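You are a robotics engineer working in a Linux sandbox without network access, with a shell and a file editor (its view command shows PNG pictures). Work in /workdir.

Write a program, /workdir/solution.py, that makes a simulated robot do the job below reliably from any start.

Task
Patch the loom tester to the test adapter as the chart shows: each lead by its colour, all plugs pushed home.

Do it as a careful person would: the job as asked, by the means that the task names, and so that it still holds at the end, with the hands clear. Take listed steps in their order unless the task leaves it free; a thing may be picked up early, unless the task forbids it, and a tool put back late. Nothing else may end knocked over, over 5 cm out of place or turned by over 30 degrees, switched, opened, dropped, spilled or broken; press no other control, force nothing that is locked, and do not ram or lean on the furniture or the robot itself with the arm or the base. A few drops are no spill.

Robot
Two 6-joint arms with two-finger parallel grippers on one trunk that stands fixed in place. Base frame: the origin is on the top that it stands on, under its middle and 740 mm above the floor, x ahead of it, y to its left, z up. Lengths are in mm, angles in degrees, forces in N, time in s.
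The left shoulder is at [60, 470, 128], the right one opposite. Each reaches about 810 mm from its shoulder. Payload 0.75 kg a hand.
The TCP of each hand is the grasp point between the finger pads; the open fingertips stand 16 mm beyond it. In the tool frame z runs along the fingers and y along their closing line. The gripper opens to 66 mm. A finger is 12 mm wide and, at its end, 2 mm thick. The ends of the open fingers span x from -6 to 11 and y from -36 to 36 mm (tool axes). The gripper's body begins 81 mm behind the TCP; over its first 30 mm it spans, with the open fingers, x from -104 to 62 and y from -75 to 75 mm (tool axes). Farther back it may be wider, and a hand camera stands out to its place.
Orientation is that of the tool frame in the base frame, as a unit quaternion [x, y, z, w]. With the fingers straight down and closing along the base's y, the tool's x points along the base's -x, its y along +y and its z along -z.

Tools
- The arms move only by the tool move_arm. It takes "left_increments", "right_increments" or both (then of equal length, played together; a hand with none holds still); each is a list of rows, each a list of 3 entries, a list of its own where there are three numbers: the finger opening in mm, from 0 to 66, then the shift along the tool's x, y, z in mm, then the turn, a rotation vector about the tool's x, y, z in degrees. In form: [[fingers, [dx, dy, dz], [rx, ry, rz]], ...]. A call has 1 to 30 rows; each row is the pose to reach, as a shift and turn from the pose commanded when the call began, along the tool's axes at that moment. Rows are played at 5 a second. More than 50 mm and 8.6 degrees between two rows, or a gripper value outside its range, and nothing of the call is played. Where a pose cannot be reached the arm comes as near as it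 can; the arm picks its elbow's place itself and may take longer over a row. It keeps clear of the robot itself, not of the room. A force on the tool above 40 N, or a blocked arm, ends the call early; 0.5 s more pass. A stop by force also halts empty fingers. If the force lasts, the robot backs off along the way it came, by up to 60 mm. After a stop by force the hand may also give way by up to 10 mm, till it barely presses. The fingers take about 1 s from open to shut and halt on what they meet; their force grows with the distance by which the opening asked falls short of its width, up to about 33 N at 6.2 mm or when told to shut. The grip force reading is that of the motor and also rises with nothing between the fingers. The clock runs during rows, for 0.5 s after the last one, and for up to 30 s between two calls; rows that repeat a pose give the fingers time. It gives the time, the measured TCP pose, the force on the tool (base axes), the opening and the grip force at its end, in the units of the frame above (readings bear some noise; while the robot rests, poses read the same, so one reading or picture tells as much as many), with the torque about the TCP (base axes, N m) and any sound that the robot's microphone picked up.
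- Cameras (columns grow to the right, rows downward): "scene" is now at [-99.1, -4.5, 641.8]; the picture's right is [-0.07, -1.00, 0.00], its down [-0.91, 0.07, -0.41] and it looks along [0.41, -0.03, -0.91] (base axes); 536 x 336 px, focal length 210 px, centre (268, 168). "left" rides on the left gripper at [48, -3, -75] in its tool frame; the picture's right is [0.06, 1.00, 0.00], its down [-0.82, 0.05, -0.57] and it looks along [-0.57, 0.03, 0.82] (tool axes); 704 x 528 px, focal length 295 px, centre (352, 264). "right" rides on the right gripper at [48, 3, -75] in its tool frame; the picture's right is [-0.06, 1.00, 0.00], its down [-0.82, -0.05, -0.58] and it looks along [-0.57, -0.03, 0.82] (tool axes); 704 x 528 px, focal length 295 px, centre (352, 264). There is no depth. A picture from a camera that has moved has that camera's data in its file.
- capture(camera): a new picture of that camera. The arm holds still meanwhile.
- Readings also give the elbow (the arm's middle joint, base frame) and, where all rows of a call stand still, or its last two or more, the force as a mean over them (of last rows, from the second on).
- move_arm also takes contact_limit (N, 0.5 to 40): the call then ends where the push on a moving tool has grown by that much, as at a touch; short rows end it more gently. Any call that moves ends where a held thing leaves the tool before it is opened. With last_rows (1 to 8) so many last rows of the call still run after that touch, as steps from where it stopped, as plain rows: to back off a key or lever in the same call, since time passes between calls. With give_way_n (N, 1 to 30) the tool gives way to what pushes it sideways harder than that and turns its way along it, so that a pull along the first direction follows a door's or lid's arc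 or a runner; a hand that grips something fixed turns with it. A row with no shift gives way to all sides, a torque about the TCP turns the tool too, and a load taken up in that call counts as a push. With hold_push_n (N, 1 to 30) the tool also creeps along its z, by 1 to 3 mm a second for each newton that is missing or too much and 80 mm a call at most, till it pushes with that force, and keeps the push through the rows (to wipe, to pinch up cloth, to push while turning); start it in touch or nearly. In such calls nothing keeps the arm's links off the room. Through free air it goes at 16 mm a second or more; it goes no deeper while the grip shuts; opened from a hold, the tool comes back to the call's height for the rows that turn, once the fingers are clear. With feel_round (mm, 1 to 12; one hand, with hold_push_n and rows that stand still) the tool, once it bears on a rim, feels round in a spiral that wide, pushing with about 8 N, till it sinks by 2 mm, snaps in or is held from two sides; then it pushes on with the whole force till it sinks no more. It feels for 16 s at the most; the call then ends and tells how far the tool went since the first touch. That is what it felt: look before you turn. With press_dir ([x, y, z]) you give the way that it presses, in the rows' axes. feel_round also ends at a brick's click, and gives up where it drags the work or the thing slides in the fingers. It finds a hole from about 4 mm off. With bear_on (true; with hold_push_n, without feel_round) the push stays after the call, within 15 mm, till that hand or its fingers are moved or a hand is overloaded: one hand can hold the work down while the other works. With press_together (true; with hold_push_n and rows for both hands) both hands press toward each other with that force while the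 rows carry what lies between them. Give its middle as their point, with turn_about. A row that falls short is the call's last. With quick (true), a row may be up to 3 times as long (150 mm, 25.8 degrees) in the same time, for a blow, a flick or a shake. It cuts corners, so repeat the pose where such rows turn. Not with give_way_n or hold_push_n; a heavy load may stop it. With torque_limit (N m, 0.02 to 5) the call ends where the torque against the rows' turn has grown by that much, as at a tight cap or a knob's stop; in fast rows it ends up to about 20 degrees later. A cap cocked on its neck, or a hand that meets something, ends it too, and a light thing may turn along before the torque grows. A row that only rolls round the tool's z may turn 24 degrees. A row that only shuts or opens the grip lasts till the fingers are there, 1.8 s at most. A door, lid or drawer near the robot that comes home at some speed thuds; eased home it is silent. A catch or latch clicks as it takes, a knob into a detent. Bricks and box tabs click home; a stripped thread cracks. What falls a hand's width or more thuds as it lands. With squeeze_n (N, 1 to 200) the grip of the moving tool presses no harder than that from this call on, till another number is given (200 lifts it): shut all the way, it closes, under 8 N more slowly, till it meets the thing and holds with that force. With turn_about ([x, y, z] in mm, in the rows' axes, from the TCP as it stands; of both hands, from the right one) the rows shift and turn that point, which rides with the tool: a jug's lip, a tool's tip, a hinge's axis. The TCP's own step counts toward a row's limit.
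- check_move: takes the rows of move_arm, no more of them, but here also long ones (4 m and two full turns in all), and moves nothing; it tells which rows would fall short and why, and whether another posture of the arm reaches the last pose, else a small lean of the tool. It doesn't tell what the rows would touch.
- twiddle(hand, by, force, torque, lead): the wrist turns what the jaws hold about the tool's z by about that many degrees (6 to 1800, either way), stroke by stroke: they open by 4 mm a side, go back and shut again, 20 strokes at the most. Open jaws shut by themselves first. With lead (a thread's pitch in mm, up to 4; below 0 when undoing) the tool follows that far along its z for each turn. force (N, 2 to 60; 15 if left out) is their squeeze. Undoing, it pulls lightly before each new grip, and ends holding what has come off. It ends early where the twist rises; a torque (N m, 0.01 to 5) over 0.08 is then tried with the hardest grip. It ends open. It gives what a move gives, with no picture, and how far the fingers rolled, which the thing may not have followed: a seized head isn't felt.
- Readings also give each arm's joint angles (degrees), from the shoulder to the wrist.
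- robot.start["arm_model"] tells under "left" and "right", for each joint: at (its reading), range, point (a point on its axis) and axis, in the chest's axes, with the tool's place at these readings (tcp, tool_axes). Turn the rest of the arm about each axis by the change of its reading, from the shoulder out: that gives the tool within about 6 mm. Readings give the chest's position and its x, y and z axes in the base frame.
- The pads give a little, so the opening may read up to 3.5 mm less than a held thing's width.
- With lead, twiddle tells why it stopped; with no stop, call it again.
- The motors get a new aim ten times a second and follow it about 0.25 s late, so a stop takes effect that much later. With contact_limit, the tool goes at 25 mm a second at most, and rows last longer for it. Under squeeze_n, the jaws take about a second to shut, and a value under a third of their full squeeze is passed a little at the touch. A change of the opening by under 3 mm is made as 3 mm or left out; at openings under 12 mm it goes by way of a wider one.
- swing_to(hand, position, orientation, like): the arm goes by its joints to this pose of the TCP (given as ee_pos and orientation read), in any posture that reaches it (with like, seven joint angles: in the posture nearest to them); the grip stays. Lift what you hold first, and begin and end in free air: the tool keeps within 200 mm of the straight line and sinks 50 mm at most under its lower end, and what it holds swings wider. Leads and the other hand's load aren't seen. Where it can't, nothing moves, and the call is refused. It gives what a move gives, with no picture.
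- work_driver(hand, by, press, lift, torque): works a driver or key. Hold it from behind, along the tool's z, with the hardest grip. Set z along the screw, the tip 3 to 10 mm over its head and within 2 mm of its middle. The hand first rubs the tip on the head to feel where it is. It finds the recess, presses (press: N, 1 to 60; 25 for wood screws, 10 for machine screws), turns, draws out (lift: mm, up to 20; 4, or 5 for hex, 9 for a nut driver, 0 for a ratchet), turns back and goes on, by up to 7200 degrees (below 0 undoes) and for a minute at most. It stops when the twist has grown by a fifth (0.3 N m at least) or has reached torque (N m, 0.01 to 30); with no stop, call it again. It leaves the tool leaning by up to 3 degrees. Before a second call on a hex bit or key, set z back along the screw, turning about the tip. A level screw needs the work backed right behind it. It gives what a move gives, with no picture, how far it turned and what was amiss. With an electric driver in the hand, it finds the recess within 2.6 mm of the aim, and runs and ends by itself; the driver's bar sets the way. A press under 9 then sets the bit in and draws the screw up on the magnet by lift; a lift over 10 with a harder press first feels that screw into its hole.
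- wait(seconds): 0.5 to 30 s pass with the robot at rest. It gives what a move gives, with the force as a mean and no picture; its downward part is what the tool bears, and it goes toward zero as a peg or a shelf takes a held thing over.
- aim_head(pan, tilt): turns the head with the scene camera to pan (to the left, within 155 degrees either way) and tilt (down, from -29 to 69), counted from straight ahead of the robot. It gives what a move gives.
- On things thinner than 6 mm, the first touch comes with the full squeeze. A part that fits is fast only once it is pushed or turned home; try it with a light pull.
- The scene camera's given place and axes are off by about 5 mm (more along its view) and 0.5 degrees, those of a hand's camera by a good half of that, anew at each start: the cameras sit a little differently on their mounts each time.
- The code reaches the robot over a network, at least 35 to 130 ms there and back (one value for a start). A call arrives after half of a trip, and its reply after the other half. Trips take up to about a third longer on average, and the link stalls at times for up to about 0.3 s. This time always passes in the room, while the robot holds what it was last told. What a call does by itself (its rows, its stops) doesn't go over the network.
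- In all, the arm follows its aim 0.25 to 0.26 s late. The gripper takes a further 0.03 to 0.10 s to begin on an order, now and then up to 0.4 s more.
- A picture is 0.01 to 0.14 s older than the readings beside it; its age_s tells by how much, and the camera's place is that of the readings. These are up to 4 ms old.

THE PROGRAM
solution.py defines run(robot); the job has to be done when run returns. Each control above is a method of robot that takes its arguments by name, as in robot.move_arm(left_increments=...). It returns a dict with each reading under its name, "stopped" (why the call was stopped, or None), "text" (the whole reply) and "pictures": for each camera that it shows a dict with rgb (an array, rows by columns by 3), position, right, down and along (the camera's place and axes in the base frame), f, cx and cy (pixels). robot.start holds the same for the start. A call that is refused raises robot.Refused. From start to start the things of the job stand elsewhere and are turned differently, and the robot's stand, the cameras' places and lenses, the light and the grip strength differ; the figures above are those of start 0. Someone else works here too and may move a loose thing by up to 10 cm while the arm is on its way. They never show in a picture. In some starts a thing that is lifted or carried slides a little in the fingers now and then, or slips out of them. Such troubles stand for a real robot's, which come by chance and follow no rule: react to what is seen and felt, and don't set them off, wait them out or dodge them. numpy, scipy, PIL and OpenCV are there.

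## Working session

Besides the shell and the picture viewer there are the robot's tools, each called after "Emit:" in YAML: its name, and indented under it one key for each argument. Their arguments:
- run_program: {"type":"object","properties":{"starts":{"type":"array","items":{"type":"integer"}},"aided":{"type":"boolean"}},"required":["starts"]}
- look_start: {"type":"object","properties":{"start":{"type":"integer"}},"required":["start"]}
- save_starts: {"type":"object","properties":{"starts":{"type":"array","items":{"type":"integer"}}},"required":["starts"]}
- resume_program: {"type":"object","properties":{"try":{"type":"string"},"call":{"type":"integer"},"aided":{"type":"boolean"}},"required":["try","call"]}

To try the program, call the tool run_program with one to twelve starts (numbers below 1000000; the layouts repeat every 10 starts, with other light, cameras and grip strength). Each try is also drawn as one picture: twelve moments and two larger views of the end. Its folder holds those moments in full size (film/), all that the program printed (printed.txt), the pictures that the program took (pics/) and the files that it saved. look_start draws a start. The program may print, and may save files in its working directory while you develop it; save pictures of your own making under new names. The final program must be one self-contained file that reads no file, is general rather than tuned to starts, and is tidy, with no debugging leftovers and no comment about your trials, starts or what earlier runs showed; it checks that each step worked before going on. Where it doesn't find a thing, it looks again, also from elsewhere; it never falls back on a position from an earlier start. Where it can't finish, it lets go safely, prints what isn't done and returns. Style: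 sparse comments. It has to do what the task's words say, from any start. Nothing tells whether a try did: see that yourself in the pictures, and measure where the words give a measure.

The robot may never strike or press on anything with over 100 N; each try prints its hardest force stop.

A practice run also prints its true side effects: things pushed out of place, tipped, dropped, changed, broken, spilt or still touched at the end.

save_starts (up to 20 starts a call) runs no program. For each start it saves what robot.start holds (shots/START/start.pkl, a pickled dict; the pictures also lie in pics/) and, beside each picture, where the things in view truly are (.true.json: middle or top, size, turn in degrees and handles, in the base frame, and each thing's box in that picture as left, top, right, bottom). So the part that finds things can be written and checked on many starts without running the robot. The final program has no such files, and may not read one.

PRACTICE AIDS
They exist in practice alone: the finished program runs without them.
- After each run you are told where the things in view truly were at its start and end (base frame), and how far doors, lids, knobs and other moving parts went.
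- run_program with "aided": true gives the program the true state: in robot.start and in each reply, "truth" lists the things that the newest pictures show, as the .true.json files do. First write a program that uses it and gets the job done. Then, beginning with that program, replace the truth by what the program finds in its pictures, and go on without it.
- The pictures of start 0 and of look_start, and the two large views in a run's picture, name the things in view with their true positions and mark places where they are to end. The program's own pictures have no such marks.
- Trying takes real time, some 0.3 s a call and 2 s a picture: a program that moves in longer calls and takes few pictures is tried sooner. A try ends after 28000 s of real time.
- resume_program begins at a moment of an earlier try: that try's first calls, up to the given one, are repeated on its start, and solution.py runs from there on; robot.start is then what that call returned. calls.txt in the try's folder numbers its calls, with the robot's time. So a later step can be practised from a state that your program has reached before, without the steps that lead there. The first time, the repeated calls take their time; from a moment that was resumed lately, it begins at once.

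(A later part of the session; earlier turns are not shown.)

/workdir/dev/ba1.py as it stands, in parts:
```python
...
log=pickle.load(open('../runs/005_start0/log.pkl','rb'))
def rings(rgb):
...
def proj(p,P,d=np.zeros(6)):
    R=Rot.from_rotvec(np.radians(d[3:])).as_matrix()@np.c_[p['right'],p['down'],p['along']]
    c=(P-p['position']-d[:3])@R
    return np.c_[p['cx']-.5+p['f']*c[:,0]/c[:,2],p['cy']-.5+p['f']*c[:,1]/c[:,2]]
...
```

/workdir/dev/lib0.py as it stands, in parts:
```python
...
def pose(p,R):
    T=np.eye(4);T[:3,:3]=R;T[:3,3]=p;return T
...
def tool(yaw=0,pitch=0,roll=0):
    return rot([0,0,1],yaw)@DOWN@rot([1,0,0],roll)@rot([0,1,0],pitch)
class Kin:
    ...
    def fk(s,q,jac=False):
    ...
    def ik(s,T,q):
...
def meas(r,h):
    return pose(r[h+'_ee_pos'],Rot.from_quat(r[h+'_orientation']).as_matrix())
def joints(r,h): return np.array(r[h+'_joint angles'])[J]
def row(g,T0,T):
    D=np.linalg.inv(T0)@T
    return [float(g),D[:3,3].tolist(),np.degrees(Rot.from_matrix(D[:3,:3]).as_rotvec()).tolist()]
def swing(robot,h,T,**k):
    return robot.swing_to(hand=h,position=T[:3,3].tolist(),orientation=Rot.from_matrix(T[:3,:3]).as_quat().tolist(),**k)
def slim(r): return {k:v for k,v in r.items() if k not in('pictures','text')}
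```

```bash
cd /workdir/dev; cat > vis0.py <<'E'
import cv2
from scipy.optimize import least_squares
def unit(v): v=np.asarray(v,float); return v/np.linalg.norm(v,axis=-1,keepdims=True)
def nudge(T,d):
    return pose(T[:3,3]+d[:3],Rot.from_rotvec(np.radians(d[3:])).as_matrix()@T[:3,:3])
class View:
    def __init__(s,p):
        s.rgb=np.asarray(p['rgb']); s.img=s.rgb.astype('f4'); s.f=p['f']; s.c=np.array([p['cx'],p['cy']])-.5
        s.T=pose(p['position'],Rot.from_matrix(np.c_[p['right'],p['down'],p['along']]).as_matrix())
    def px(s,P,T=None):
        T=s.T if T is None else T
        c=(P-T[:3,3])@T[:3,:3]
        return s.c+s.f*c[...,:2]/np.maximum(c[...,2:],1)
    def hit(s,uv,z,T=None):
        T=s.T if T is None else T
        uv=np.asarray(uv,float); d=np.concatenate([(uv-s.c)/s.f,np.ones(uv.shape[:-1]+(1,))],-1)@T[:3,:3].T
        return T[:3,3]+d*((z-T[2,3])/d[...,2:])
def sample(img,uv):
    uv=uv.astype('f4')
    return cv2.remap(img,uv[...,0],uv[...,1],cv2.INTER_LINEAR,borderMode=cv2.BORDER_REPLICATE)
PARTS=[[(0,1.2),(.8,2),(14,2)],[(14,5.7),(14.8,6.5),(44,6.5),(46.5,4.5)],[(46.5,4.5),(58,3.2)]]
ANG=np.linspace(0,2*np.pi,32,endpoint=False)
CLOUD=[np.vstack([np.c_[np.full(32,29.-s),r*np.cos(ANG),r*np.sin(ANG)] for s,r in p]) for p in PARTS]
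def frame(c,d):
    d=unit(d); y=unit(np.cross([0,0,1],d)); return pose(c,np.c_[d,y,np.cross(d,y)])
def on(T,P): return np.asarray(P)@T[:3,:3].T+T[:3,3]
def outline(v,F,T=None,step=2.):
    uv=[v.px(on(F,c),T) for c in CLOUD]; idx=[cv2.convexHull(u.astype('f4'),returnPoints=False)[:,0] for u in uv]
    P=[];N=[];K=[]
    for k in range(3):
        u=uv[k][idx[k]]; c=CLOUD[k][idx[k]]; e=np.roll(u,-1,0)-u; L=np.linalg.norm(e,axis=1); cum=np.r_[0,np.cumsum(L)]
        t=np.arange(0,cum[-1],step); i=np.searchsorted(cum,t,'right')-1; w=((t-cum[i])/L[i])[:,None]
        p=c[i]*(1-w)+np.roll(c,-1,0)[i]*w; n=unit(e[i][:,::-1]*[1,-1]); q=u[i]+e[i]*w
        n*=np.sign(((q-u.mean(0))*n).sum(1))[:,None]
        keep=np.ones(len(q),bool)
        for o in ((1,),(2,),(1,))[k]:
            poly=uv[o][idx[o]].astype('f4')
            keep&=np.array([cv2.pointPolygonTest(poly,tuple(map(float,a)),True)<-1 for a in q])
        if k==2: keep&=~((p[:,0]<-28.5)&(np.abs(p[:,1])<2.6))
        P.append(p[keep]);N.append(n[keep]);K.append(np.full(keep.sum(),k))
    return np.vstack(P),np.vstack(N),np.concatenate(K)
def edges(img,q,n,reach):
    t=np.arange(-reach-1,reach+1.01,.5); along=n[:,::-1]*[1,-1]
    s=sum(sample(img,q[:,None]+n[:,None]*t[:,None]+a*along[:,None]) for a in(-.7,0,.7))/3
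    g=np.linalg.norm((s[:,2:]-s[:,:-2]).reshape(len(q),len(t)-2,-1),axis=2); t=t[1:-1]
    i=np.clip((g*np.exp(-.5*(t/reach/1.2)**2)).argmax(1),1,len(t)-2); r=np.arange(len(q))
    a,b,c=g[r,i-1],g[r,i],g[r,i+1]
    return t[i]+.5*np.clip(.5*(a-c)/np.minimum(a-2*b+c,-1e-6),-1,1),b
E
cat > ba2.py <<'E'
exec(open('lib0.py').read()+open('vis0.py').read())
from ba1 import rings,log
import json
from PIL import Image
np.set_printoptions(suppress=True,linewidth=200,precision=2)
truth=[('red',208,-428,179),('red',121,160,9),('yellow',129,-352,-2),('yellow',148,245,178),('green',161,-382,-9),('green',207,213,161),('blue',320,-359,0),('blue',306,239,-178),('black',248,-238,-170),('black',163,354,8)]
PL=[]
for c,x,y,a in truth:
    d=np.array([-np.sin(np.radians(a)),np.cos(np.radians(a)),0]); d*=np.sign(d[1]*y); PL.append(frame([x,y,6.5],d))
ims=[]
for k in (2,3,6,9,10,14,16,17):
    v=View(log[k][2]); im=v.rgb.copy()
    for F in PL:
        P,N,K=outline(v,F)
        for u in v.px(on(F,P)): cv2.circle(im,tuple(np.round(u).astype(int).tolist()),0,(255,0,255),-1)
    ims.append(im)
if __name__=='__main__': Image.fromarray(np.vstack([np.hstack(ims[0:4:3]),np.hstack([ims[4],ims[7]])])).save('../pics/m.png')
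E
python3 ba2.py
```

```text
(no output)
```

View /workdir/pics/m.png

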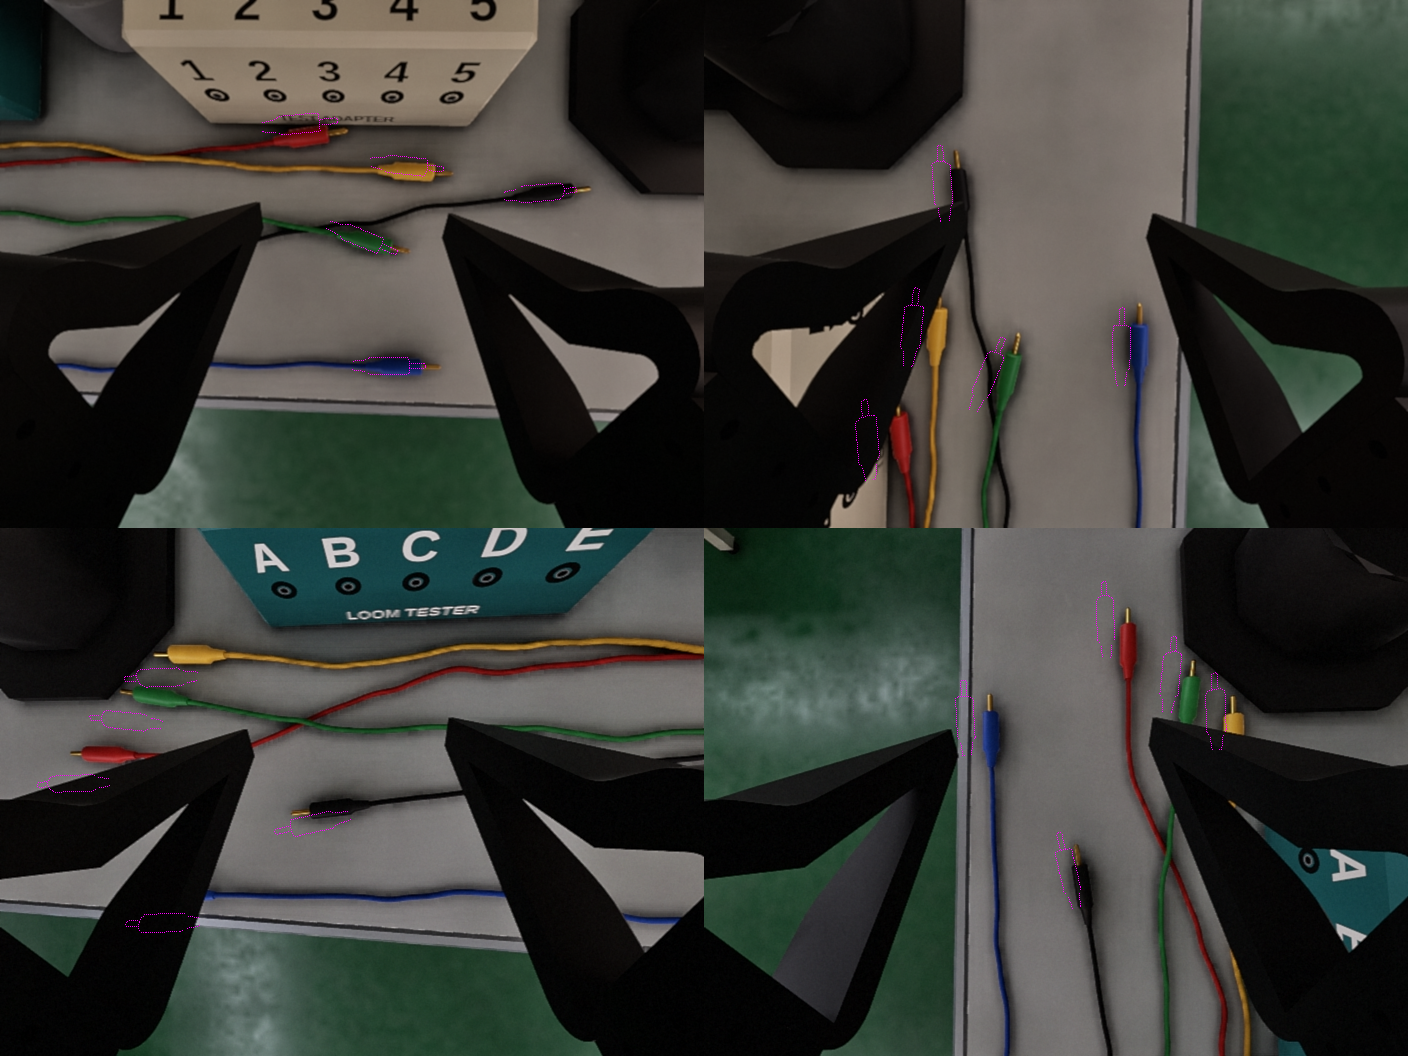

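```bash
cd /workdir/dev; cat > e4.py <<'E'
def run(robot):
    log=[]
    for h,s in (('left',1),('right',-1)):
        for p,R in (([225,s*200,170],tool(0,35)),([230,s*200,110],tool(0,50)),([190,s*160,80],tool(0,30)),([170,s*250,60],tool(0,30)),
                    ([270,s*280,170],tool(0,30)),([250,s*230,170],tool(-s*45,30)),([250,s*250,150],tool(-s*90,30)),([280,s*360,130],tool(-s*90,30)),([230,s*300,90],tool(-s*90,30)),
                    ([260,s*170,120],tool(-s*90,10)),([270,s*300,120],tool(-s*130,30)),([250,s*160,230],tool(0,30)),([270,s*100,250],tool(s*15,85))):
            try: r=swing(robot,h,pose(p,R))
            except robot.Refused as e: print('refused',h,p,e); continue
            c=robot.capture(camera=h); log.append((h,c['pictures'][h],slim(r),c.get('truth')))
        swing(robot,h,pose([280,s*330,220],tool(0,35)))
    pickle.dump((log,slim(robot.start)),open('log.pkl','wb'))
E
cat lib0.py e4.py > ../solution.py
```

```text
(no output)
```

Emit:
run_program:
  starts: [0,4,7,9]
  aided: true

```text
start 0: the program ran to its end; ended at 39 s after 54 calls; force stops 0; side effects: none; picture: runs/006_start0/film.png
truly, at the start (base frame, mm): red patch lead middle [161.0, -136.0, 2.0]; red plug middle [208.0, -428.0, 7.0], turned 179.0 degrees; yellow patch lead middle [137.0, -54.0, 3.0]; yellow plug middle [129.0, -352.0, 6.0], turned -2.0 degrees; yellow plug middle [148.0, 245.0, 6.0], turned 178.0 degrees; green patch lead middle [187.0, -85.0, 4.0]; green plug middle [161.0, -382.0, 6.0], turned -9.0 degrees; green plug middle [207.0, 213.0, 7.0], turned 161.0 degrees; blue patch lead middle [313.0, -60.0, 2.0]; blue plug middle [320.0, -359.0, 7.0], turned 0.0 degrees; blue plug middle [306.0, 239.0, 7.0], turned -178.0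 degrees; black patch lead middle [206.0, 58.0, 2.0]; black plug middle [248.0, -238.0, 7.0], turned -170.0 degrees; black plug middle [163.0, 354.0, 7.0], turned 8.0 degrees
truly, at the end (base frame, mm): red patch lead middle [161.0, -136.0, 2.0]; red plug middle [208.0, -428.0, 7.0], turned 179.0 degrees; red plug middle [121.0, 160.0, 7.0], turned 9.0 degrees; yellow patch lead middle [137.0, -54.0, 3.0]; yellow plug middle [129.0, -352.0, 6.0], turned -2.0 degrees; yellow plug middle [148.0, 245.0, 6.0], turned 178.0 degrees; green patch lead middle [187.0, -85.0, 4.0]; green plug middle [161.0, -382.0, 6.0], turned -9.0 degrees; green plug middle [207.0, 213.0, 7.0], turned 161.0 degrees; blue patch lead middle [313.0, -60.0, 2.0]; blue plug middle [320.0, -359.0, 7.0], turned 0.0 degrees; blue plug middle [306.0, 239.0, 7.0], turned -178.0 degrees; black patch lead middle [206.0, 58.0, 2.0]; black plug middle [248.0, -238.0, 7.0], turned -170.0 degrees; black plug middle [163.0, 354.0, 7.0], turned 8.0 degrees

start 4: the program ran to its end; ended at 42 s after 54 calls; force stops 0; side effects: none; picture: runs/006_start4/film.png
truly, at the start (base frame, mm): red patch lead middle [248.0, -151.0, 2.0]; red plug middle [225.0, -449.0, 7.0], turned -4.0 degrees; red plug middle [271.0, 148.0, 7.0], turned -7.0 degrees; yellow patch lead middle [158.0, 70.0, 3.0]; yellow plug middle [159.0, -228.0, 6.0], turned 0.0 degrees; yellow plug middle [153.0, 369.0, 6.0], turned -178.0 degrees; green patch lead middle [185.0, -55.0, 4.0]; green plug middle [174.0, -350.0, 6.0], turned -177.0 degrees; green plug middle [206.0, 240.0, 6.0], turned 3.0 degrees; blue patch lead middle [311.0, 67.0, 2.0]; blue plug middle [308.0, -232.0, 7.0], turned -2.0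 degrees; blue plug middle [315.0, 366.0, 7.0], turned 179.0 degrees; black patch lead middle [188.0, -62.0, 4.0]; black plug middle [223.0, -359.0, 6.0], turned -175.0 degrees; black plug middle [138.0, 232.0, 6.0], turned 9.0 degrees
truly, at the end (base frame, mm): red patch lead middle [248.0, -151.0, 2.0]; red plug middle [225.0, -449.0, 7.0], turned -4.0 degrees; red plug middle [271.0, 148.0, 7.0], turned -7.0 degrees; yellow patch lead middle [158.0, 70.0, 3.0]; yellow plug middle [159.0, -228.0, 6.0], turned 0.0 degrees; yellow plug middle [153.0, 369.0, 6.0], turned -178.0 degrees; green patch lead middle [185.0, -55.0, 4.0]; green plug middle [174.0, -350.0, 6.0], turned -177.0 degrees; green plug middle [206.0, 240.0, 6.0], turned 3.0 degrees; blue patch lead middle [311.0, 67.0, 2.0]; blue plug middle [308.0, -232.0, 7.0], turned -2.0 degrees; blue plug middle [315.0, 366.0, 7.0], turned 179.0 degrees; black patch lead middle [188.0, -62.0, 4.0]; black plug middle [223.0, -359.0, 6.0], turned -175.0 degrees; black plug middle [138.0, 232.0, 6.0], turned 9.0 degrees

start 7: the program ran to its end; ended at 38 s after 54 calls; force stops 0; side effects: none; picture: runs/006_start7/film.png
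truly, at the start (base frame, mm): red patch lead middle [256.0, -59.0, 3.0]; red plug middle [240.0, -358.0, 6.0], turned -2.0 degrees; red plug middle [264.0, 239.0, 6.0], turned 177.0 degrees; yellow patch lead middle [125.0, -32.0, 3.0]; green patch lead middle [247.0, -72.0, 2.0]; green plug middle [285.0, -366.0, 6.0], turned -180.0 degrees; green plug middle [237.0, 223.0, 7.0], turned -10.0 degrees; blue patch lead middle [303.0, 18.0, 2.0]; blue plug middle [312.0, -280.0, 7.0], turned -180.0 degrees; blue plug middle [293.0, 317.0, 7.0], turned -177.0 degrees; black patch lead middle [196.0, 83.0, 4.0]; black plug middle [295.0, -177.0, 8.0], turned -148.0 degrees; black plug middle [214.0, 376.0, 6.0], turned -8.0 degrees
truly, at the end (base frame, mm): red patch lead middle [256.0, -59.0, 3.0]; red plug middle [240.0, -358.0, 6.0], turned -2.0 degrees; red plug middle [264.0, 239.0, 6.0], turned 177.0 degrees; yellow patch lead middle [125.0, -32.0, 3.0]; yellow plug middle [125.0, -331.0, 6.0], turned 0.0 degrees; green patch lead middle [247.0, -72.0, 2.0]; green plug middle [285.0, -366.0, 6.0], turned -180.0 degrees; green plug middle [237.0, 223.0, 7.0], turned -10.0 degrees; blue patch lead middle [303.0, 18.0, 2.0]; blue plug middle [312.0, -280.0, 7.0], turned -180.0 degrees; blue plug middle [293.0, 317.0, 7.0], turned -177.0 degrees; black patch lead middle [196.0, 83.0, 4.0]; black plug middle [295.0, -177.0, 8.0], turned -148.0 degrees; black plug middle [214.0, 376.0, 6.0], turned -8.0 degrees

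start 9: the program ran to its end; ended at 40 s after 54 calls; force stops 0; side effects: none; picture: runs/006_start9/film.png
truly, at the start (base frame, mm): red patch lead middle [213.0, -107.0, 4.0]; red plug middle [162.0, -379.0, 7.0], turned -170.0 degrees; red plug middle [211.0, 150.0, 7.0], turned 36.0 degrees; yellow patch lead middle [138.0, -19.0, 3.0]; yellow plug middle [141.0, -318.0, 6.0], turned 2.0 degrees; green patch lead middle [189.0, 26.0, 2.0]; green plug middle [176.0, -271.0, 7.0], turned 170.0 degrees; green plug middle [194.0, 325.0, 7.0], turned -2.0 degrees; blue patch lead middle [286.0, -28.0, 2.0]; blue plug middle [287.0, -327.0, 7.0], turned -1.0 degrees; blue plug middle [285.0, 271.0, 7.0], turned -179.0 degrees; black patch lead middle [259.0, 49.0, 2.0]; black plug middle [243.0, -249.0, 7.0], turned -179.0 degrees; black plug middle [276.0, 348.0, 7.0], turned -3.0 degrees
truly, at the end (base frame, mm): red patch lead middle [213.0, -107.0, 4.0]; red plug middle [162.0, -379.0, 7.0], turned -170.0 degrees; red plug middle [211.0, 150.0, 7.0], turned 36.0 degrees; yellow patch lead middle [138.0, -19.0, 3.0]; yellow plug middle [141.0, -318.0, 6.0], turned 2.0 degrees; green patch lead middle [189.0, 26.0, 2.0]; green plug middle [176.0, -271.0, 7.0], turned 170.0 degrees; green plug middle [194.0, 325.0, 7.0], turned -2.0 degrees; blue patch lead middle [286.0, -28.0, 2.0]; blue plug middle [287.0, -327.0, 7.0], turned -1.0 degrees; blue plug middle [285.0, 271.0, 7.0], turned -179.0 degrees; black patch lead middle [259.0, 49.0, 2.0]; black plug middle [243.0, -249.0, 7.0], turned -179.0 degrees; black plug middle [276.0, 348.0, 7.0], turned -3.0 degrees
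```

```bash
cd /workdir/dev; cat > vis1.py <<'E'
COLOURS=('red','yellow','green','blue','black')
def ramp(x,a,b): return np.clip((x-a)/(b-a),0,1)
def table_grey(v,T=None):
    X,Y=np.meshgrid(np.arange(130,330,6.),np.arange(-480,480,6.)); uv=v.px(np.dstack([X,Y,0*X]),T)
    ok=(uv>0).all(2)&(uv<v.img.shape[1::-1]).all(2); c=sample(v.img,uv)[ok]
    c=c[np.ptp(c,axis=1)<.3*c.max(1)]; l=c.sum(1)
    return np.median(c[l>=.6*np.percentile(l,90)],0)
def classes(img,grey):
    n=cv2.GaussianBlur(img,(0,0),.6)/grey.astype('f4'); r,g,b=n.transpose(2,0,1); m=n.max(2)+.06
    return dict(red=ramp((r-np.maximum(g,b))/m,.3,.45),
        yellow=ramp((np.minimum(r,g)-b)/m,.14,.28)*ramp((r-g)/m,-.05,.03),
        green=ramp((g-np.maximum(r,b))/m,.14,.28), blue=ramp((b-np.maximum(r,g))/m,.2,.36),
        black=ramp(m,.56,.4)*ramp(np.ptp(n,axis=2),.14,.07))
def plug_kernels(res):
    a=np.arange(-42,42.1,res); X,Y=np.meshgrid(a,a,indexing='ij'); out=[]
    for th in np.radians(np.arange(0,360,7.5)):
        s=29-(X*np.cos(th)+Y*np.sin(th)); w=np.abs(Y*np.cos(th)-X*np.sin(th))
        def band(s0,s1,w0,w1):
            k=ramp(s,s0-res/2,s0+res/2)*ramp(s,s1+res/2,s1-res/2)*ramp(w,w0-res/2,w0+res/2)*ramp(w,w1+res/2,w1-res/2)
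            return (k/k.sum()).astype('f4')
        body=.8*band(15,44,-9,5.7)+.2*band(44,60,-9,2.5)-.3*band(15,44,8,11)-.4*band(4,12,3.5,7)-.2*band(50,60,5.5,8)
        out.append((th,body,band(1.5,13,-9,1.5)-.6*band(-9,-3,-9,3)))
    return out
KERNELS=plug_kernels(1.5)
def find_plugs(v,T,box,grey,colours=COLOURS):
    xs=np.arange(box[0],box[1],1.5); ys=np.arange(box[2],box[3],1.5)
    X,Y=np.meshgrid(xs,ys,indexing='ij'); uv=v.px(np.dstack([X,Y,0*X+6.5]),T)
    seen=((uv>0).all(2)&(uv<np.array(v.img.shape[1::-1])-1).all(2)).astype('f4')
    M={c:sample(m,uv)*seen for c,m in classes(v.img,grey).items()}
    pin=np.array([cv2.filter2D(M['yellow'],-1,k[2],borderType=0) for k in KERNELS]); found=[]
    for c in colours:
        body=np.array([cv2.filter2D(M[c],-1,k[1],borderType=0) for k in KERNELS])
        S=np.minimum(body+.5*pin,2*body); a=S.argmax(0); S=S.max(0)
        for _ in range(4):
            i,j=np.unravel_index(S.argmax(),S.shape)
            if S[i,j]<.7: break
            th=KERNELS[a[i,j]][0]; F=frame([xs[i],ys[j],6.5],[np.cos(th),np.sin(th),0])
            found.append(dict(colour=c,F=F,score=float(S[i,j]),pin=float(pin[a[i,j],i,j])))
            q=np.dstack([X,Y])-F[:2,3]; S[(np.abs(q@F[:2,0])<40)&(np.abs(q@F[:2,1])<12)]=0
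    return found
def shift_plug(F,d):
    return frame(F[:3,3]+F[:3,:3]@d[:3],F[:3,:3]@[1,np.radians(d[3]),np.radians(d[4])])
def fit_plug(v,T,F0,sigma,reaches=(5,3,2,2),use=None):
    d=np.zeros(5); sigma=np.array(sigma,float)
    for reach in reaches:
        F=shift_plug(F0,d); P,N,K=outline(v,F,T); q=v.px(on(F,P),T)
        off,strength=edges(v.img,q,N,reach); w=ramp(strength,2,12)*((q>2).all(1)&(q<np.array(v.img.shape[1::-1])-3).all(1))
        w=w*np.where(np.abs(N@unit(q[P[:,0].argmax()]-q[P[:,0].argmin()]))>.5,1.6,1)
        if use is not None: w=w*use(P,K)
        goal=q+N*off[:,None]
        def res(e): return ((v.px(on(shift_plug(F0,e),P),T)-goal)*N).sum(1)
        for _ in range(4):
            r=res(d); Jm=np.array([(res(d+.01*e)-r)/.01 for e in np.eye(5)]).T
            W=w/(1+(r/(.25*reach))**2)/1.**2
            d=d-np.linalg.solve(Jm.T@(Jm*W[:,None])+np.diag(sigma**-2),Jm.T@(W*r)+d/sigma**2)
    r=res(d)
    return shift_plug(F0,d),float(((np.abs(r)<.8)*np.minimum(w,1)).mean()),(goal,np.abs(r)<.8)
E
cat > t1.py <<'E'
exec(open('lib0.py').read()+open('vis0.py').read()+open('vis1.py').read())
import time,sys
from PIL import Image
np.set_printoptions(suppress=True,linewidth=200,precision=2)
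out={}
for s in (0,4,7,9):
    log,st=pickle.load(open(f'../runs/006_start{s}/log.pkl','rb')); ims=[]; D=[]
    for k,(h,p,r,tr) in enumerate(log):
        v=View(p); g=table_grey(v); t=time.time(); y=v.T[1,3]
        f=find_plugs(v,v.T,(80,370,y-260,y+260),g); im=v.rgb.copy()
        for a in f:
            a['G'],a['q'],(goal,ok)=fit_plug(v,v.T,a['F'],(5,5,25,10,4))
            good=a['q']>.6 and a['pin']>.3
            for u in v.px(on(a['G'],outline(v,a['G'])[0])): cv2.circle(im,tuple(np.round(u).astype(int).tolist()),0,(255,0,255) if good else (0,255,255),-1)
            u=v.px(a['G'][:3,3]); cv2.putText(im,f"{a['colour'][:3]} {a['score']:.1f} {a['pin']:.1f} {a['q']:.1f}",(int(u[0])-30,int(u[1])-14),0,.45,(255,255,255))
        ims.append(im); D.append(f)
    out[s]=D; print(s,g,time.time()-t,len(log))
    if s==4: keep=[ims[i] for i in (0,8,13,19)]
    if s==7: keep+=[ims[i] for i in (4,21)]
pickle.dump(out,open('det.pkl','wb'))
Image.fromarray(np.vstack([np.hstack(keep[i:i+2]) for i in (0,2,4)])).save('../pics/m.png')
E
python3 t1.py
```

```text
0 [113.31 111.22 108.84] 1.0749022960662842 26
4 [107.78 111.01 110.35] 1.1413962841033936 26
7 [140.06 136.37 130.44] 0.9939305782318115 26
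9 [143.11 132.58 118.94] 1.1020338535308838 26
```

View /workdir/pics/m.png

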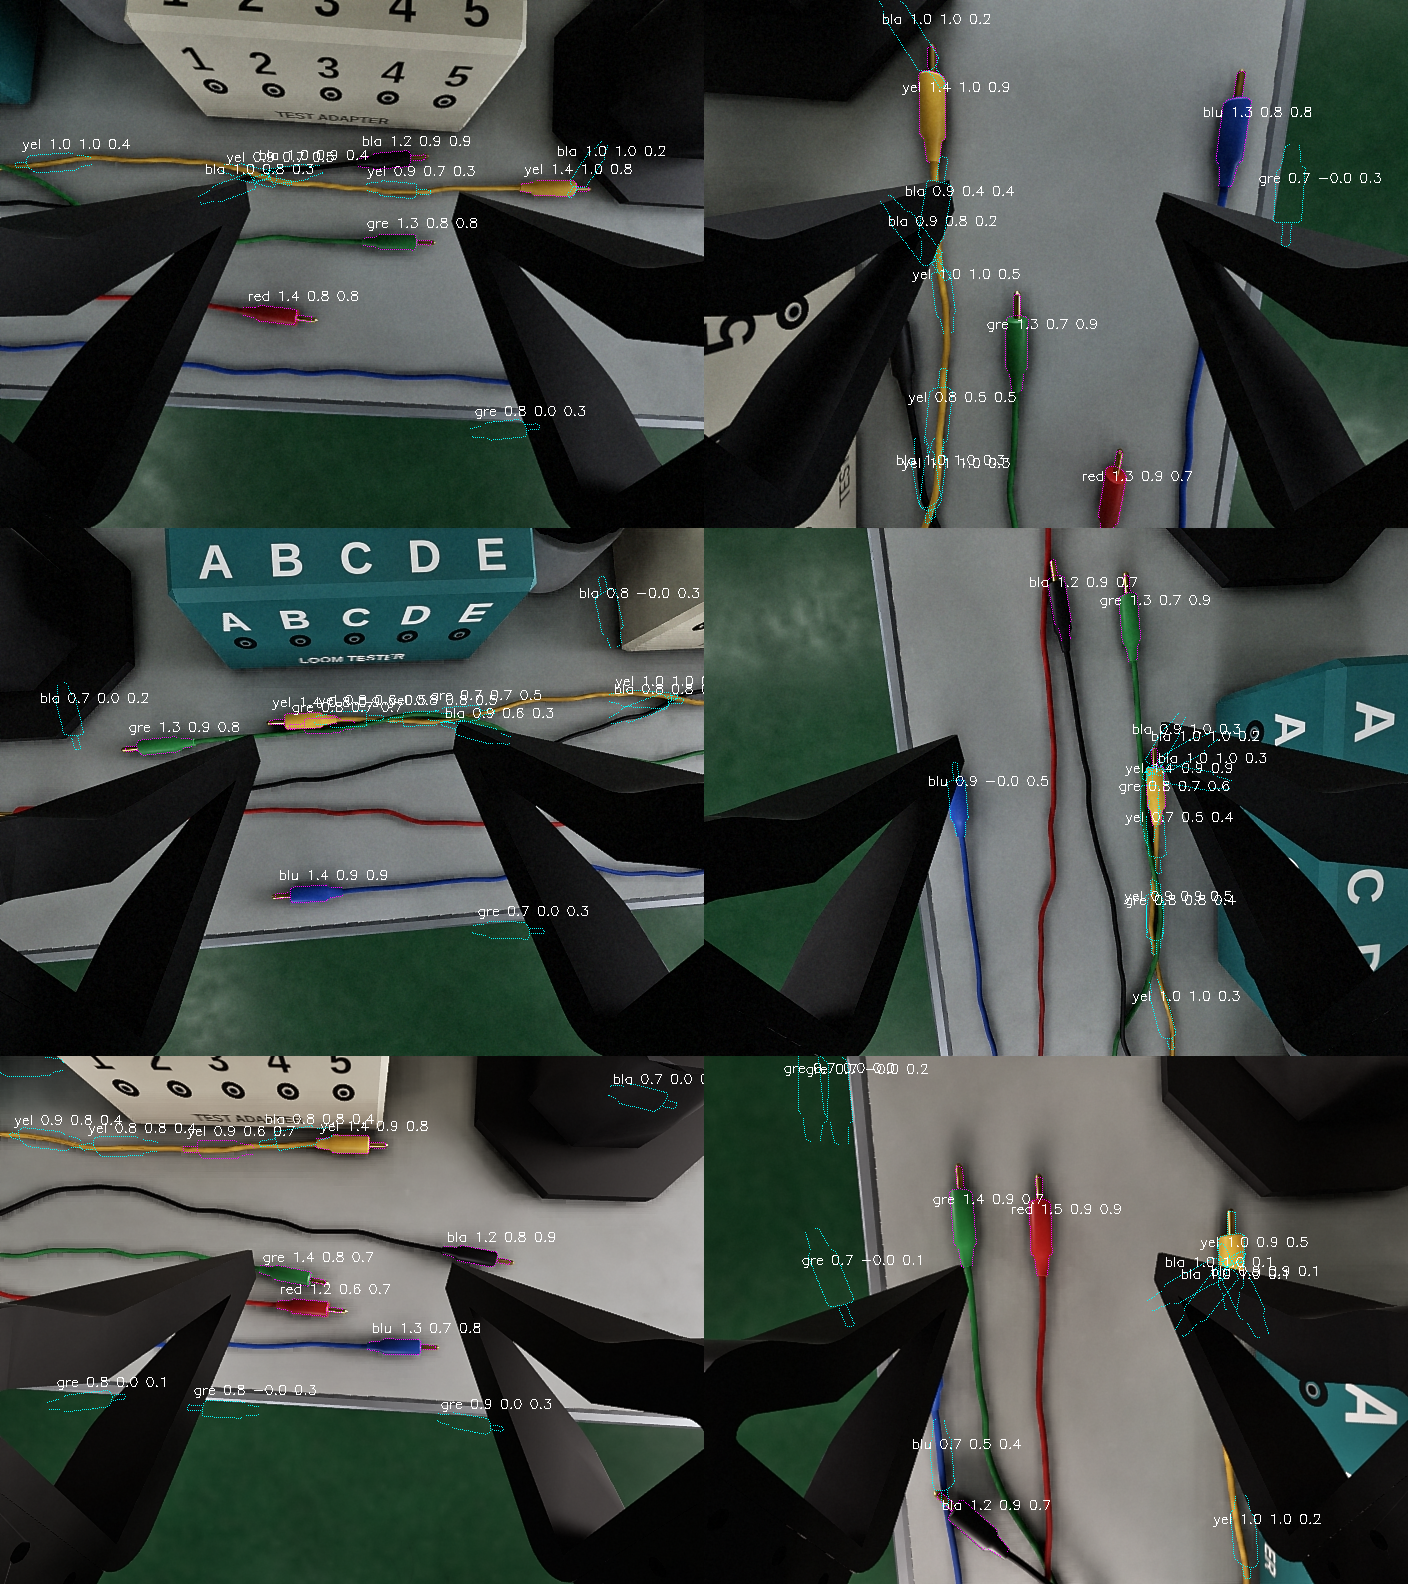

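```bash
cd /workdir/dev; cat > ba3.py <<'E'
exec(open('lib0.py').read()+open('vis0.py').read()+open('vis1.py').read())
from ba1 import rings
import sys
np.set_printoptions(suppress=True,linewidth=200,precision=2)
det=pickle.load(open('det.pkl','rb'))
ENDS=np.array([[29,0,0],[-29,0,0.]])
def load(s):
    log,st=pickle.load(open(f'../runs/006_start{s}/log.pkl','rb'))
    TP={(t['name'],t['centre'][1]>0):t for l in log for t in l[3] if 'plug' in t['name']}
    obs=[]
    for (h,p,r,tr),f in zip(log,det[s]):
        v=View(p); P=[];U=[]
        for a in f:
            if a['score']<1.13 or a['q']<.65: continue
            t=TP.get((a['colour']+' plug',a['G'][1,3]>0))
            if t is None or np.linalg.norm(a['F'][:2,3]-t['centre'][:2])>60: continue
            an=np.radians(t['yaw']); d=np.array([-np.sin(an),np.cos(an),0]); d*=np.sign(d[1]*t['centre'][1])
            P+=list(on(frame([*t['centre'][:2],6.5],d),ENDS)); U+=list(v.px(on(a['G'],ENDS)))
        rg=np.array([x for x in rings(v.rgb) if x[1]<330 and x[2]>6 and x[3]<70 and x[3]>12]).reshape(-1,4)
        R5=rg[:,:2] if len(rg)==5 and abs(v.T[1,0])>.9 else None
        obs.append(dict(h=h,v=v,r=r,P=np.array(P).reshape(-1,3),U=np.array(U).reshape(-1,2),R5=R5))
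    return obs,st
def socks(b,pitch,z):
    a=np.radians(b[2]); return np.array([b[0],b[1],z])+np.arange(-2,3)[:,None]*pitch*np.array([-np.sin(a),np.cos(a),0])
if __name__=='__main__':
  res={}
  for s in (0,4,7,9):
    obs,st=load(s)
    for h,sg in (('left',1),('right',-1)):
        O=[o for o in obs if o['h']==h and (len(o['P'])>=6 or (o['R5'] is not None and len(o['P'])>=2))]
        def f(x):
            out=[]
            for i,o in enumerate(O):
                T=nudge(o['v'].T,x[5+6*i:11+6*i]); out.append((o['v'].px(o['P'],T)-o['U']).ravel()/1.)
                if o['R5'] is not None: out.append((o['v'].px(socks(x[:3],x[3],x[4]),T)-o['R5']).ravel()/.4)
                out.append(x[5+6*i:11+6*i]/[30,30,30,10,10,10])
            return np.concatenate(out)
        r=least_squares(f,np.r_[100,sg*200,0,38,40,np.zeros(6*len(O))],loss='soft_l1')
        print(s,h,'box',r.x[:5],'rms',np.sqrt((r.fun**2).mean()).round(2))
        if s in(0,4):
          for i,o in enumerate(O):
            d=r.x[5+6*i:11+6*i]; print('   ',joints(o['r'],h).round(),d[:3].round(1),d[3:].round(1),len(o['P'])//2,o['R5'] is not None)
E
python3 ba3.py
```

```text
0 left box [109.45 182.46   0.15  39.76  44.43] rms 1.33
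    [ 44.  10.  98.  24. 100.  43.] [-5.3  4.3  8.8] [-3.4 -0.3 -1.6] 5 True
    [ 40.  20.  99.  30. 100.  35.] [-2.6  4.5  9.2] [-3.8 -0.4 -0.8] 5 True
    [ 53.  16. 107.  24.  80.  44.] [-3.7  5.7  8.8] [-3.2 -0.2 -1.1] 2 True
    [ 32.   4. 104.  16. 100.  31.] [-6.4  4.6  8.4] [-3.4 -0.4 -1.7] 4 True
    [ 50.  11.  93.   3. 106.   5.] [-4.   2.3  6.6] [-2.   1.4 -2.1] 5 False
    [ 59.   8. 103. -14.  98. -29.] [-10.7  -6.4   2.9] [ 1.7  0.2 -2. ] 3 False
    [ 59.   9. 101.  -5.  80. -30.] [-1.9  8.8  4.7] [-1.7  1.2 -2.6] 4 False
    [ 59.  -6. 125. -29.  75. -60.] [ 9.4 -2.3  3.4] [ 1.3  4.4 -3. ] 3 False
    [ 47.  13.  79.  22. 109.  50.] [-18.5  -1.5   8.4] [-2.  -2.  -2.6] 5 False
0 right box [ 108.39 -181.32    0.18   40.25   45.03] rms 0.66
    [ 44.  10.  98.  23. 100.  43.] [-0.9 -2.3 -0.8] [-3.3 -2.2  3.7] 4 True
    [ 40.  20.  99.  30. 100.  34.] [-0.9 -2.  -0.2] [-2.9 -1.5  4.4] 3 True
    [ 47.   4. 127.  22.  73.  36.] [-3.  -7.1 -1.7] [-2.4 -2.9  5.4] 3 False
    [ 32.   4. 104.  16. 100.  31.] [ 2.9 -3.6  0.2] [-3.3 -0.6  3.4] 4 False
    [ 50.  11.  94.   3. 106.   6.] [-4.8 -7.2 11.4] [-1.9 -3.8  2.7] 4 False
    [ 59.   8. 103. -14.  97. -29.] [ 7.2 -7.2 10.6] [-1.  -1.7  2.4] 4 False
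    [ 44.  -3. 120. -21.  87. -41.] [17.  -1.4  4.5] [-2.7  1.6  3.1] 3 False
    [ 57.   1. 121. -16.  83. -27.] [ 6.5 -2.4  7.1] [-2.1 -2.   3.4] 4 False
    [ 59.  -6. 125. -29.  75. -59.] [16.7 -3.6  7.7] [-1.5  0.8  2.7] 3 False
    [ 47.  13.  79.  22. 109.  50.] [-1.5 -1.2  0.2] [-3.5 -2.6  2.6] 3 True
4 left box [110.16 182.11   0.23  39.9   45.46] rms 0.88
    [ 44.  10.  98.  23. 100.  43.] [ 4.8  5.8 -1. ] [-2.5  1.5  0.7] 4 True
    [ 40.  20.  99.  30. 100.  35.] [ 5.2  4.3 -1.8] [-2.6  1.5  1.2] 3 True
    [ 32.   4. 104.  15. 100.  31.] [ 0.2 -1.6 -2. ] [-1.6  0.4  0.2] 3 False
    [ 50.  11.  94.   3. 106.   5.] [ 4.9  1.4 -4.1] [-1.8  2.7  0.4] 3 False
    [ 59.   8. 103. -14.  98. -29.] [ 2.5  3.  -6. ] [-1.3  3.4  0.8] 3 False
    [ 57.   1. 122. -16.  83. -27.] [ 0.7  1.9 -6.5] [-1.   3.1  1. ] 4 False
    [ 59.  -5. 125. -29.  75. -59.] [-0.1  4.9 -8.3] [-0.7  3.5  1. ] 3 False
    [ 47.  13.  79.  22. 109.  50.] [ 4.6  6.5 -0.7] [-2.3  1.5 -0.2] 4 True
4 right box [ 109.29 -181.97    0.06   40.19   44.39] rms 1.18
    [ 44.   8.  98.  23. 100.  43.] [-1.6 -4.9  5.9] [ 4.8  1.3 -0.8] 3 True
    [ 40.  20.  99.  30. 100.  35.] [ 0.8 -5.7  4.1] [ 5.3  1.  -2.3] 3 True
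    [ 53.  16. 107.  24.  80.  44.] [ 0.2 -2.4  4.5] [ 4.1  1.6 -1.9] 2 True
    [ 32.   4. 104.  16. 100.  31.] [-1.1 -5.4  3.5] [ 5.2  0.7 -0.9] 5 True
    [ 50.  11.  94.   3. 106.   5.] [-8.4 -2.   0.2] [ 3.6  1.3 -0.3] 4 False
    [ 59.   7. 103. -15.  97. -29.] [ 10.  11. -15.] [-0.5  7.7  0.3] 3 False
    [ 44.  -3. 120. -21.  87. -40.] [-2.8 -3.4 -5.5] [ 3.4  3.1 -1. ] 4 False
    [ 58.   1. 121. -16.  84. -27.] [ 5.4 -1.6 -7.8] [ 2.1  6.7 -1.4] 3 False
    [ 47.  13.  79.  22. 109.  50.] [-3.3 -4.9  6.5] [4.4 1.5 0.4] 3 True
7 left box [109.1  182.33  -0.1   40.15  44.73] rms 0.8
7 right box [ 109.61 -181.57    0.04   40.03   45.63] rms 1.54
9 left box [108.92 182.6   -0.4   39.91  44.69] rms 0.53
9 right box [ 108.36 -181.82    0.38   40.03   44.65] rms 0.99
```

```bash
cd /workdir/dev; cat > ba4.py <<'E'
exec(open('ba3.py').read().split("if __name__")[0])
for s in (0,4,7,9):
    obs,st=load(s)
    for h,sg in (('left',1),('right',-1)):
        K=Kin(st,h); O=[o for o in obs if o['h']==h and (len(o['P'])>=2 or o['R5'] is not None)]
        for o in O:
            o['q']=K.ik(meas(o['r'],h),joints(o['r'],h)); o['M']=np.linalg.inv(K.fk(o['q']))@o['v'].T
            T,Jm=K.fk(o['q'],True); q=o['q']; 
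            W=T[:3,3]-120*T[:3,2]
            Jg=(Jm[:3].T*180/np.pi+np.cross(Jm[3:].T,W-T[:3,3]))[:,2]; o['g']=-Jg/100
        def cam(o,x):
            return K.fk(o['q']+x[:6]+x[12:18]*o['g'])@nudge(o['M'],x[6:12])
        def f(x,sig):
            out=[x/sig]
            for o in O:
                T=cam(o,x); out.append((o['v'].px(o['P'],T)-o['U']).ravel()/1.)
                if o['R5'] is not None: out.append((o['v'].px(socks([109.5,sg*182,0],40,45),T)-o['R5']).ravel()/.7)
            return np.concatenate(out)
        for sig in (np.r_[[3]*6,[3]*3,[.4]*3,[1e-3]*6],np.r_[[3]*6,[3]*3,[.4]*3,1e-3,1,1,1,1,1]):
            r=least_squares(f,np.zeros(18),args=(sig,),loss='soft_l1')
            print(s,h[0],'rms',np.sqrt((r.fun[18:]**2).mean()).round(2),'med',np.median(np.abs(r.fun[18:])).round(2),'off',r.x[:6].round(1),'cam',r.x[6:12].round(1),'sag',r.x[13:].round(2))
E
python3 ba4.py
```

```text
0 l rms 1.71 med 0.61 off [-0.5 -0.7  0.9  1.4 -0.6 -3.5] cam [ 4.5 -0.1 -5.7  0.3 -0.1  0. ] sag [ 0.  0.  0.  0. -0.]
0 l rms 1.71 med 0.55 off [-0.5 -1.   0.8  1.4 -0.7 -3.5] cam [ 4.5 -0.1 -5.4  0.3  0.   0. ] sag [ 0.03  0.09  0.27  0.03 -0.  ]
0 r rms 1.21 med 0.72 off [ 0.9  0.2 -0.6 -4.2  1.7 -0.8] cam [-1.9  1.8 -0.6  0.3  0.1 -0. ] sag [-0.  0. -0.  0. -0.]
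0 r rms 1.22 med 0.74 off [ 0.9  0.4 -0.7 -4.2  1.7 -0.8] cam [-1.9  1.7 -0.7  0.3  0.1 -0. ] sag [-0.04  0.04 -0.02 -0.04 -0.  ]
4 l rms 1.39 med 0.75 off [-1.3 -0.4  0.4  2.3  0.4 -1.8] cam [-6.4  1.8  2.1  0.3 -0.  -0. ] sag [ 0.  0. -0.  0.  0.]
4 l rms 1.37 med 0.73 off [-1.3 -0.8  0.6  2.3  0.5 -1.8] cam [-6.7  1.8  3.   0.3  0.1 -0. ] sag [ 0.05 -0.05  0.31  0.54 -0.  ]
4 r rms 1.83 med 0.85 off [-1.  -0.6  0.7  3.6 -0.6 -2. ] cam [-0.6 -1.5  0.5 -0.3 -0.3  0. ] sag [0. 0. 0. 0. 0.]
4 r rms 1.73 med 0.8 off [-1.1 -1.2  1.   3.8 -0.5 -2.1] cam [-1.  -1.4  2.6 -0.2  0.1  0. ] sag [ 0.   -0.08  1.12  0.95  0.  ]
7 l rms 1.84 med 1.14 off [-1.8 -0.7 -0.2  3.4  2.1 -3. ] cam [ 0.5  2.7 -0.1  0.7 -0.4  0. ] sag [0. 0. 0. 0. 0.]
7 l rms 1.68 med 1.1 off [-2.2 -2.1  0.4  3.7  2.1 -3.2] cam [0.5 2.  2.6 0.3 0.1 0. ] sag [ 0.18 -0.16  1.5   1.46  0.  ]
7 r rms 2.75 med 1.16 off [-1.6  0.3 -0.7  1.1  2.8 -2.7] cam [ 3.1 -5.3 -2.1 -0.4 -0.4  0. ] sag [ 0. -0. -0.  0.  0.]
7 r rms 2.68 med 1.05 off [-1.4 -0.5  0.6  0.9  3.5 -2.5] cam [ 1.  -4.7 -1.4 -0.4 -0.2  0. ] sag [ 0.21 -0.62 -0.34  1.06  0.  ]
9 l rms 1.13 med 0.72 off [-0.9 -1.   0.7  1.7  0.5 -1.6] cam [ 1.5  2.6  3.   0.5  0.3 -0. ] sag [ 0.  0. -0.  0. -0.]
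9 l rms 1.07 med 0.65 off [-1.  -2.4  1.4  1.8  1.  -1.6] cam [ 0.6  1.9  4.1  0.3  0.4 -0. ] sag [ 0.37 -0.34 -0.07  0.83 -0.  ]
9 r rms 1.29 med 0.5 off [ 1.2  0.1  0.2 -2.1 -0.5 -1.5] cam [-3.7 -0.1  1.5 -0.  -0.2 -0. ] sag [ 0.  0.  0.  0. -0.]
9 r rms 1.23 med 0.47 off [ 1.1 -1.4  0.3 -2.  -0.6 -1.5] cam [-3.1  0.2  2.4  0.1 -0.1 -0. ] sag [0.28 0.04 0.69 0.53 0.  ]
```

```bash
cd /workdir/dev; cat > k1.py <<'E'
from lib0 import *
np.set_printoptions(suppress=True,linewidth=200,precision=3)
q0,log,st=pickle.load(open('../runs/004_start0/log.pkl','rb'))
for h in('left','right'):
    K=Kin(st,h);E=[];TAU=[]
    for tag,dq,r in log:
        q=K.ik(meas(r,h),joints(r,h)); T,Jm=K.fk(q,True)
        E.append(q0[h]+dq-q); TAU.append(Jm[:3].T@r[h+'_contact_force']*180/np.pi/1000+Jm[3:].T@r[h+'_torque'])
    E=np.array(E);TAU=np.array(TAU)
    for j in range(6):
        a=np.polyfit(E[:,j],TAU[:,j],1); print(h,j,'Nm/deg',a,'res',np.std(TAU[:,j]-np.polyval(a,E[:,j])).round(3),'E',E[:,j].min().round(2),E[:,j].max().round(2),'tau',TAU[:,j].min().round(2),TAU[:,j].max().round(2))
E
python3 k1.py
```

```text
left 0 Nm/deg [-0.362 -0.26 ] res 0.435 E -0.44 0.42 tau -1.3 1.09
left 1 Nm/deg [-0.874 -0.553] res 0.397 E -2.2 0.28 tau -1.36 1.51
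left 2 Nm/deg [-3.567 -1.979] res 1.172 E -0.88 0.18 tau -3.24 2.62
left 3 Nm/deg [-0.269 -0.012] res 0.226 E -0.15 0.5 tau -0.82 0.49
left 4 Nm/deg [-0.079 -0.526] res 0.775 E -0.01 0.89 tau -2.37 1.31
left 5 Nm/deg [-0.041 -0.009] res 0.031 E -0.61 0.46 tau -0.08 0.07
right 0 Nm/deg [-1.08  -0.389] res 0.467 E -0.48 0.38 tau -1.26 0.77
right 1 Nm/deg [-0.853 -0.579] res 0.502 E -1.94 0.19 tau -1.34 1.84
right 2 Nm/deg [-4.34  -2.323] res 1.048 E -1.01 0.17 tau -3.51 2.8
right 3 Nm/deg [ 0.163 -0.037] res 0.272 E -0.29 0.45 tau -0.77 0.54
right 4 Nm/deg [ 0.781 -0.752] res 0.868 E -0.09 0.78 tau -2.33 1.2
right 5 Nm/deg [-0.059 -0.008] res 0.026 E -0.53 0.4 tau -0.08 0.08
```

```bash
cd /workdir/dev; cat > arm0.py <<'E'
def between(A,B,t):
    w=Rot.from_matrix(B[:3,:3]@A[:3,:3].T).as_rotvec()
    return pose(A[:3,3]+t*(B[:3,3]-A[:3,3]),Rot.from_rotvec(t*w).as_matrix()@A[:3,:3])
def gap(A,B):
    return np.linalg.norm(A[:3,3]-B[:3,3]),np.degrees(Rot.from_matrix(B[:3,:3]@A[:3,:3].T).magnitude())
def moved(T,d): return pose(T[:3,3]+d,T[:3,:3])
class Arm:
    def __init__(s,robot,h):
        s.robot=robot;s.h=h;s.kin=Kin(robot.start,h);s.off=np.zeros(6);s.mount=np.zeros(6);s.grip=66.
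        s.lag=np.array([[-.25,0,0,-.3,-.6,-.2],[.2,1.85,.75,0,-.15,.3]]); s.read(robot.start); s.cmd=s.q.copy(); s.log=[]
    def read(s,r):
        s.r=r; s.q=s.kin.ik(meas(r,s.h),joints(r,s.h)); s.force=np.array(r[s.h+'_contact_force']); s.width=r[s.h+'_gripper_width']
    @property
    def T(s): return s.kin.fk(s.q+s.off)
    def solve(s,T,q=None): return s.kin.ik(T,(s.q if q is None else q)+s.off)-s.off
    def swing(s,T):
        q=s.solve(T)-s.lag.mean(0); s.read(swing(s.robot,s.h,s.kin.fk(q))); s.cmd=q
    def play(s,cmds,**kw):
        for i in range(0,len(cmds),30):
            C=s.kin.fk(s.cmd); part=cmds[i:i+30]
            r=s.robot.move_arm(**{s.h+'_increments':[row(s.grip,C,s.kin.fk(q)) for q in part]},**kw)
            s.cmd=part[-1].copy(); s.read(r); s.log.append((s.cmd.copy(),s.q.copy(),slim(r)))
            if r['stopped']: print('STOP',r['stopped']); return False
        return True
    def follow(s,path,hold=1,learn=True):
        q=s.q.copy();ref=q.copy();e=s.q-s.cmd;cmds=[];way=np.zeros(6);q0=q.copy()
        for T in path:
            q=s.solve(T,q); d=q-ref; m=np.abs(d)>.06
            way[m]=np.sign(d[m]); ref[m]=q[m]
            e=np.where(way>0,s.lag[0],np.where(way<0,s.lag[1],s.lag.mean(0))); cmds.append(q-e)
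        ok=s.play(cmds+cmds[-1:]*hold)
        if ok and learn:
            for j in range(6):
                if way[j] and (abs(s.q[j]-q0[j])>.12 or abs(s.q[j]-q[j])>.1):
                    k=int(way[j]<0); s.lag[k,j]+=.6*(s.q[j]-s.cmd[j]-s.lag[k,j])
        return ok
    def go(s,T,step=25,turn=6,**k):
        A=s.T; d,a=gap(A,T); n=int(max(d/step,a/turn))+1
        return s.follow([between(A,T,(i+1)/n) for i in range(n)],**k)
    def fingers(s,w,n=3):
        s.grip=w; s.play([s.cmd]*n)
    def look(s):
        c=s.robot.capture(camera=s.h); v=View(c['pictures'][s.h]); s.c=c
        v.M=np.linalg.inv(s.kin.fk(s.q))@v.T
        return v
E
cat > e5.py <<'E'
np.set_printoptions(suppress=True,linewidth=200,precision=1)
def tplug(r,c,sg):
    return [t for t in r['truth'] if t['name']==c+' plug' and t['centre'][1]*sg>0][0]
def run(robot):
    a=Arm(robot,'left'); a.off=np.array([-0.5,-0.7,0.9,1.4,-0.6,-3.5]); V=[]
    def show(tag,look=False):
        if look: V.append((tag,a.look().__dict__,a.T))
        try: t=tplug(a.c if look else a.r,'blue',1)
        except Exception: t={}
        print(tag,'T',a.T[:3,3],'e',(a.q-a.cmd).round(1),'F',a.force,'w',a.width,a.r['left_gripper_force'],t.get('centre'),t.get('yaw'),t.get('tilt'),[l for l in a.r['text'].split('\n') if 'sound' in l or 'hear' in l])
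    R=tool(-88,30); G=np.array([1,0,12.5])
    T=pose(np.array([306,238,6.5])-R@G,R)
    a.swing(moved(T,[0,0,70])); a.fingers(28); show('above',1)
    a.go(moved(T,[0,0,20])); show('near',1)
    a.go(moved(T,[0,0,5]),5); show('low')
    for dz in (2,0,-2,-4): a.go(moved(T,[0,0,dz]),learn=False); show(dz)
    a.fingers(0,6); show('shut',1)
    a.go(moved(T,[-10,-10,50]),10); show('lift',1)
    R=tool(0,30); S=np.array([109.5,262,45])
    P=pose(S+[30+15,0,0]-R@G,R)
    a.go(moved(P,[30,0,10])); a.go(P,10); show('pre',1)
    for i in range(3): a.go(P); show('servo'); print('  err',a.T[:3,3]-P[:3,3],a.lag.ravel())
    show('pre',1)
    c=np.array(tplug(a.c,'blue',1)['centre']); P=moved(a.T,S+[29+5,0,0]-c); a.go(P); a.go(P); show('aim',1)
    for i in range(1,16):
        a.cmd0=a.cmd; a.play([a.solve(moved(P,[-3*i,0,0]))-np.array([.2,.9,.4,-.15,-.4,0])*[-1,1,1,1,1,1]]*2); show(f'push {3*i}',i%3==0)
        if a.r['stopped']: print(a.r['text']); break
    a.fingers(28,5); show('open',1)
    a.go(moved(a.T,[20,0,50]),learn=False); show('away',1)
    pickle.dump((V,a.log),open('log.pkl','wb'))
E
cat lib0.py vis0.py vis1.py arm0.py e5.py > ../solution.py
cat > mont.py <<'E'
import sys,glob,numpy as np
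from PIL import Image,ImageDraw
def mont(files,crop=None,s=1,c=3,g=.8,out='/workdir/pics/m.png'):
    ims=[Image.open(f).convert('RGB') for f in files]
    if crop: ims=[m.crop(crop) for m in ims]
    ims=[m.resize((int(m.width*s),int(m.height*s)),Image.BICUBIC).point(lambda v:255*(v/255)**g) for m in ims]
    w,h=ims[0].size; W=Image.new('RGB',(w*c,h*((len(ims)+c-1)//c)))
    for i,(m,f) in enumerate(zip(ims,files)):
        ImageDraw.Draw(m).text((2,2),f.split('/')[-1][:-4],fill=(255,0,255)); W.paste(m,((i%c)*w,(i//c)*h))
    W.save(out)
E
```

```text
(no output)
```

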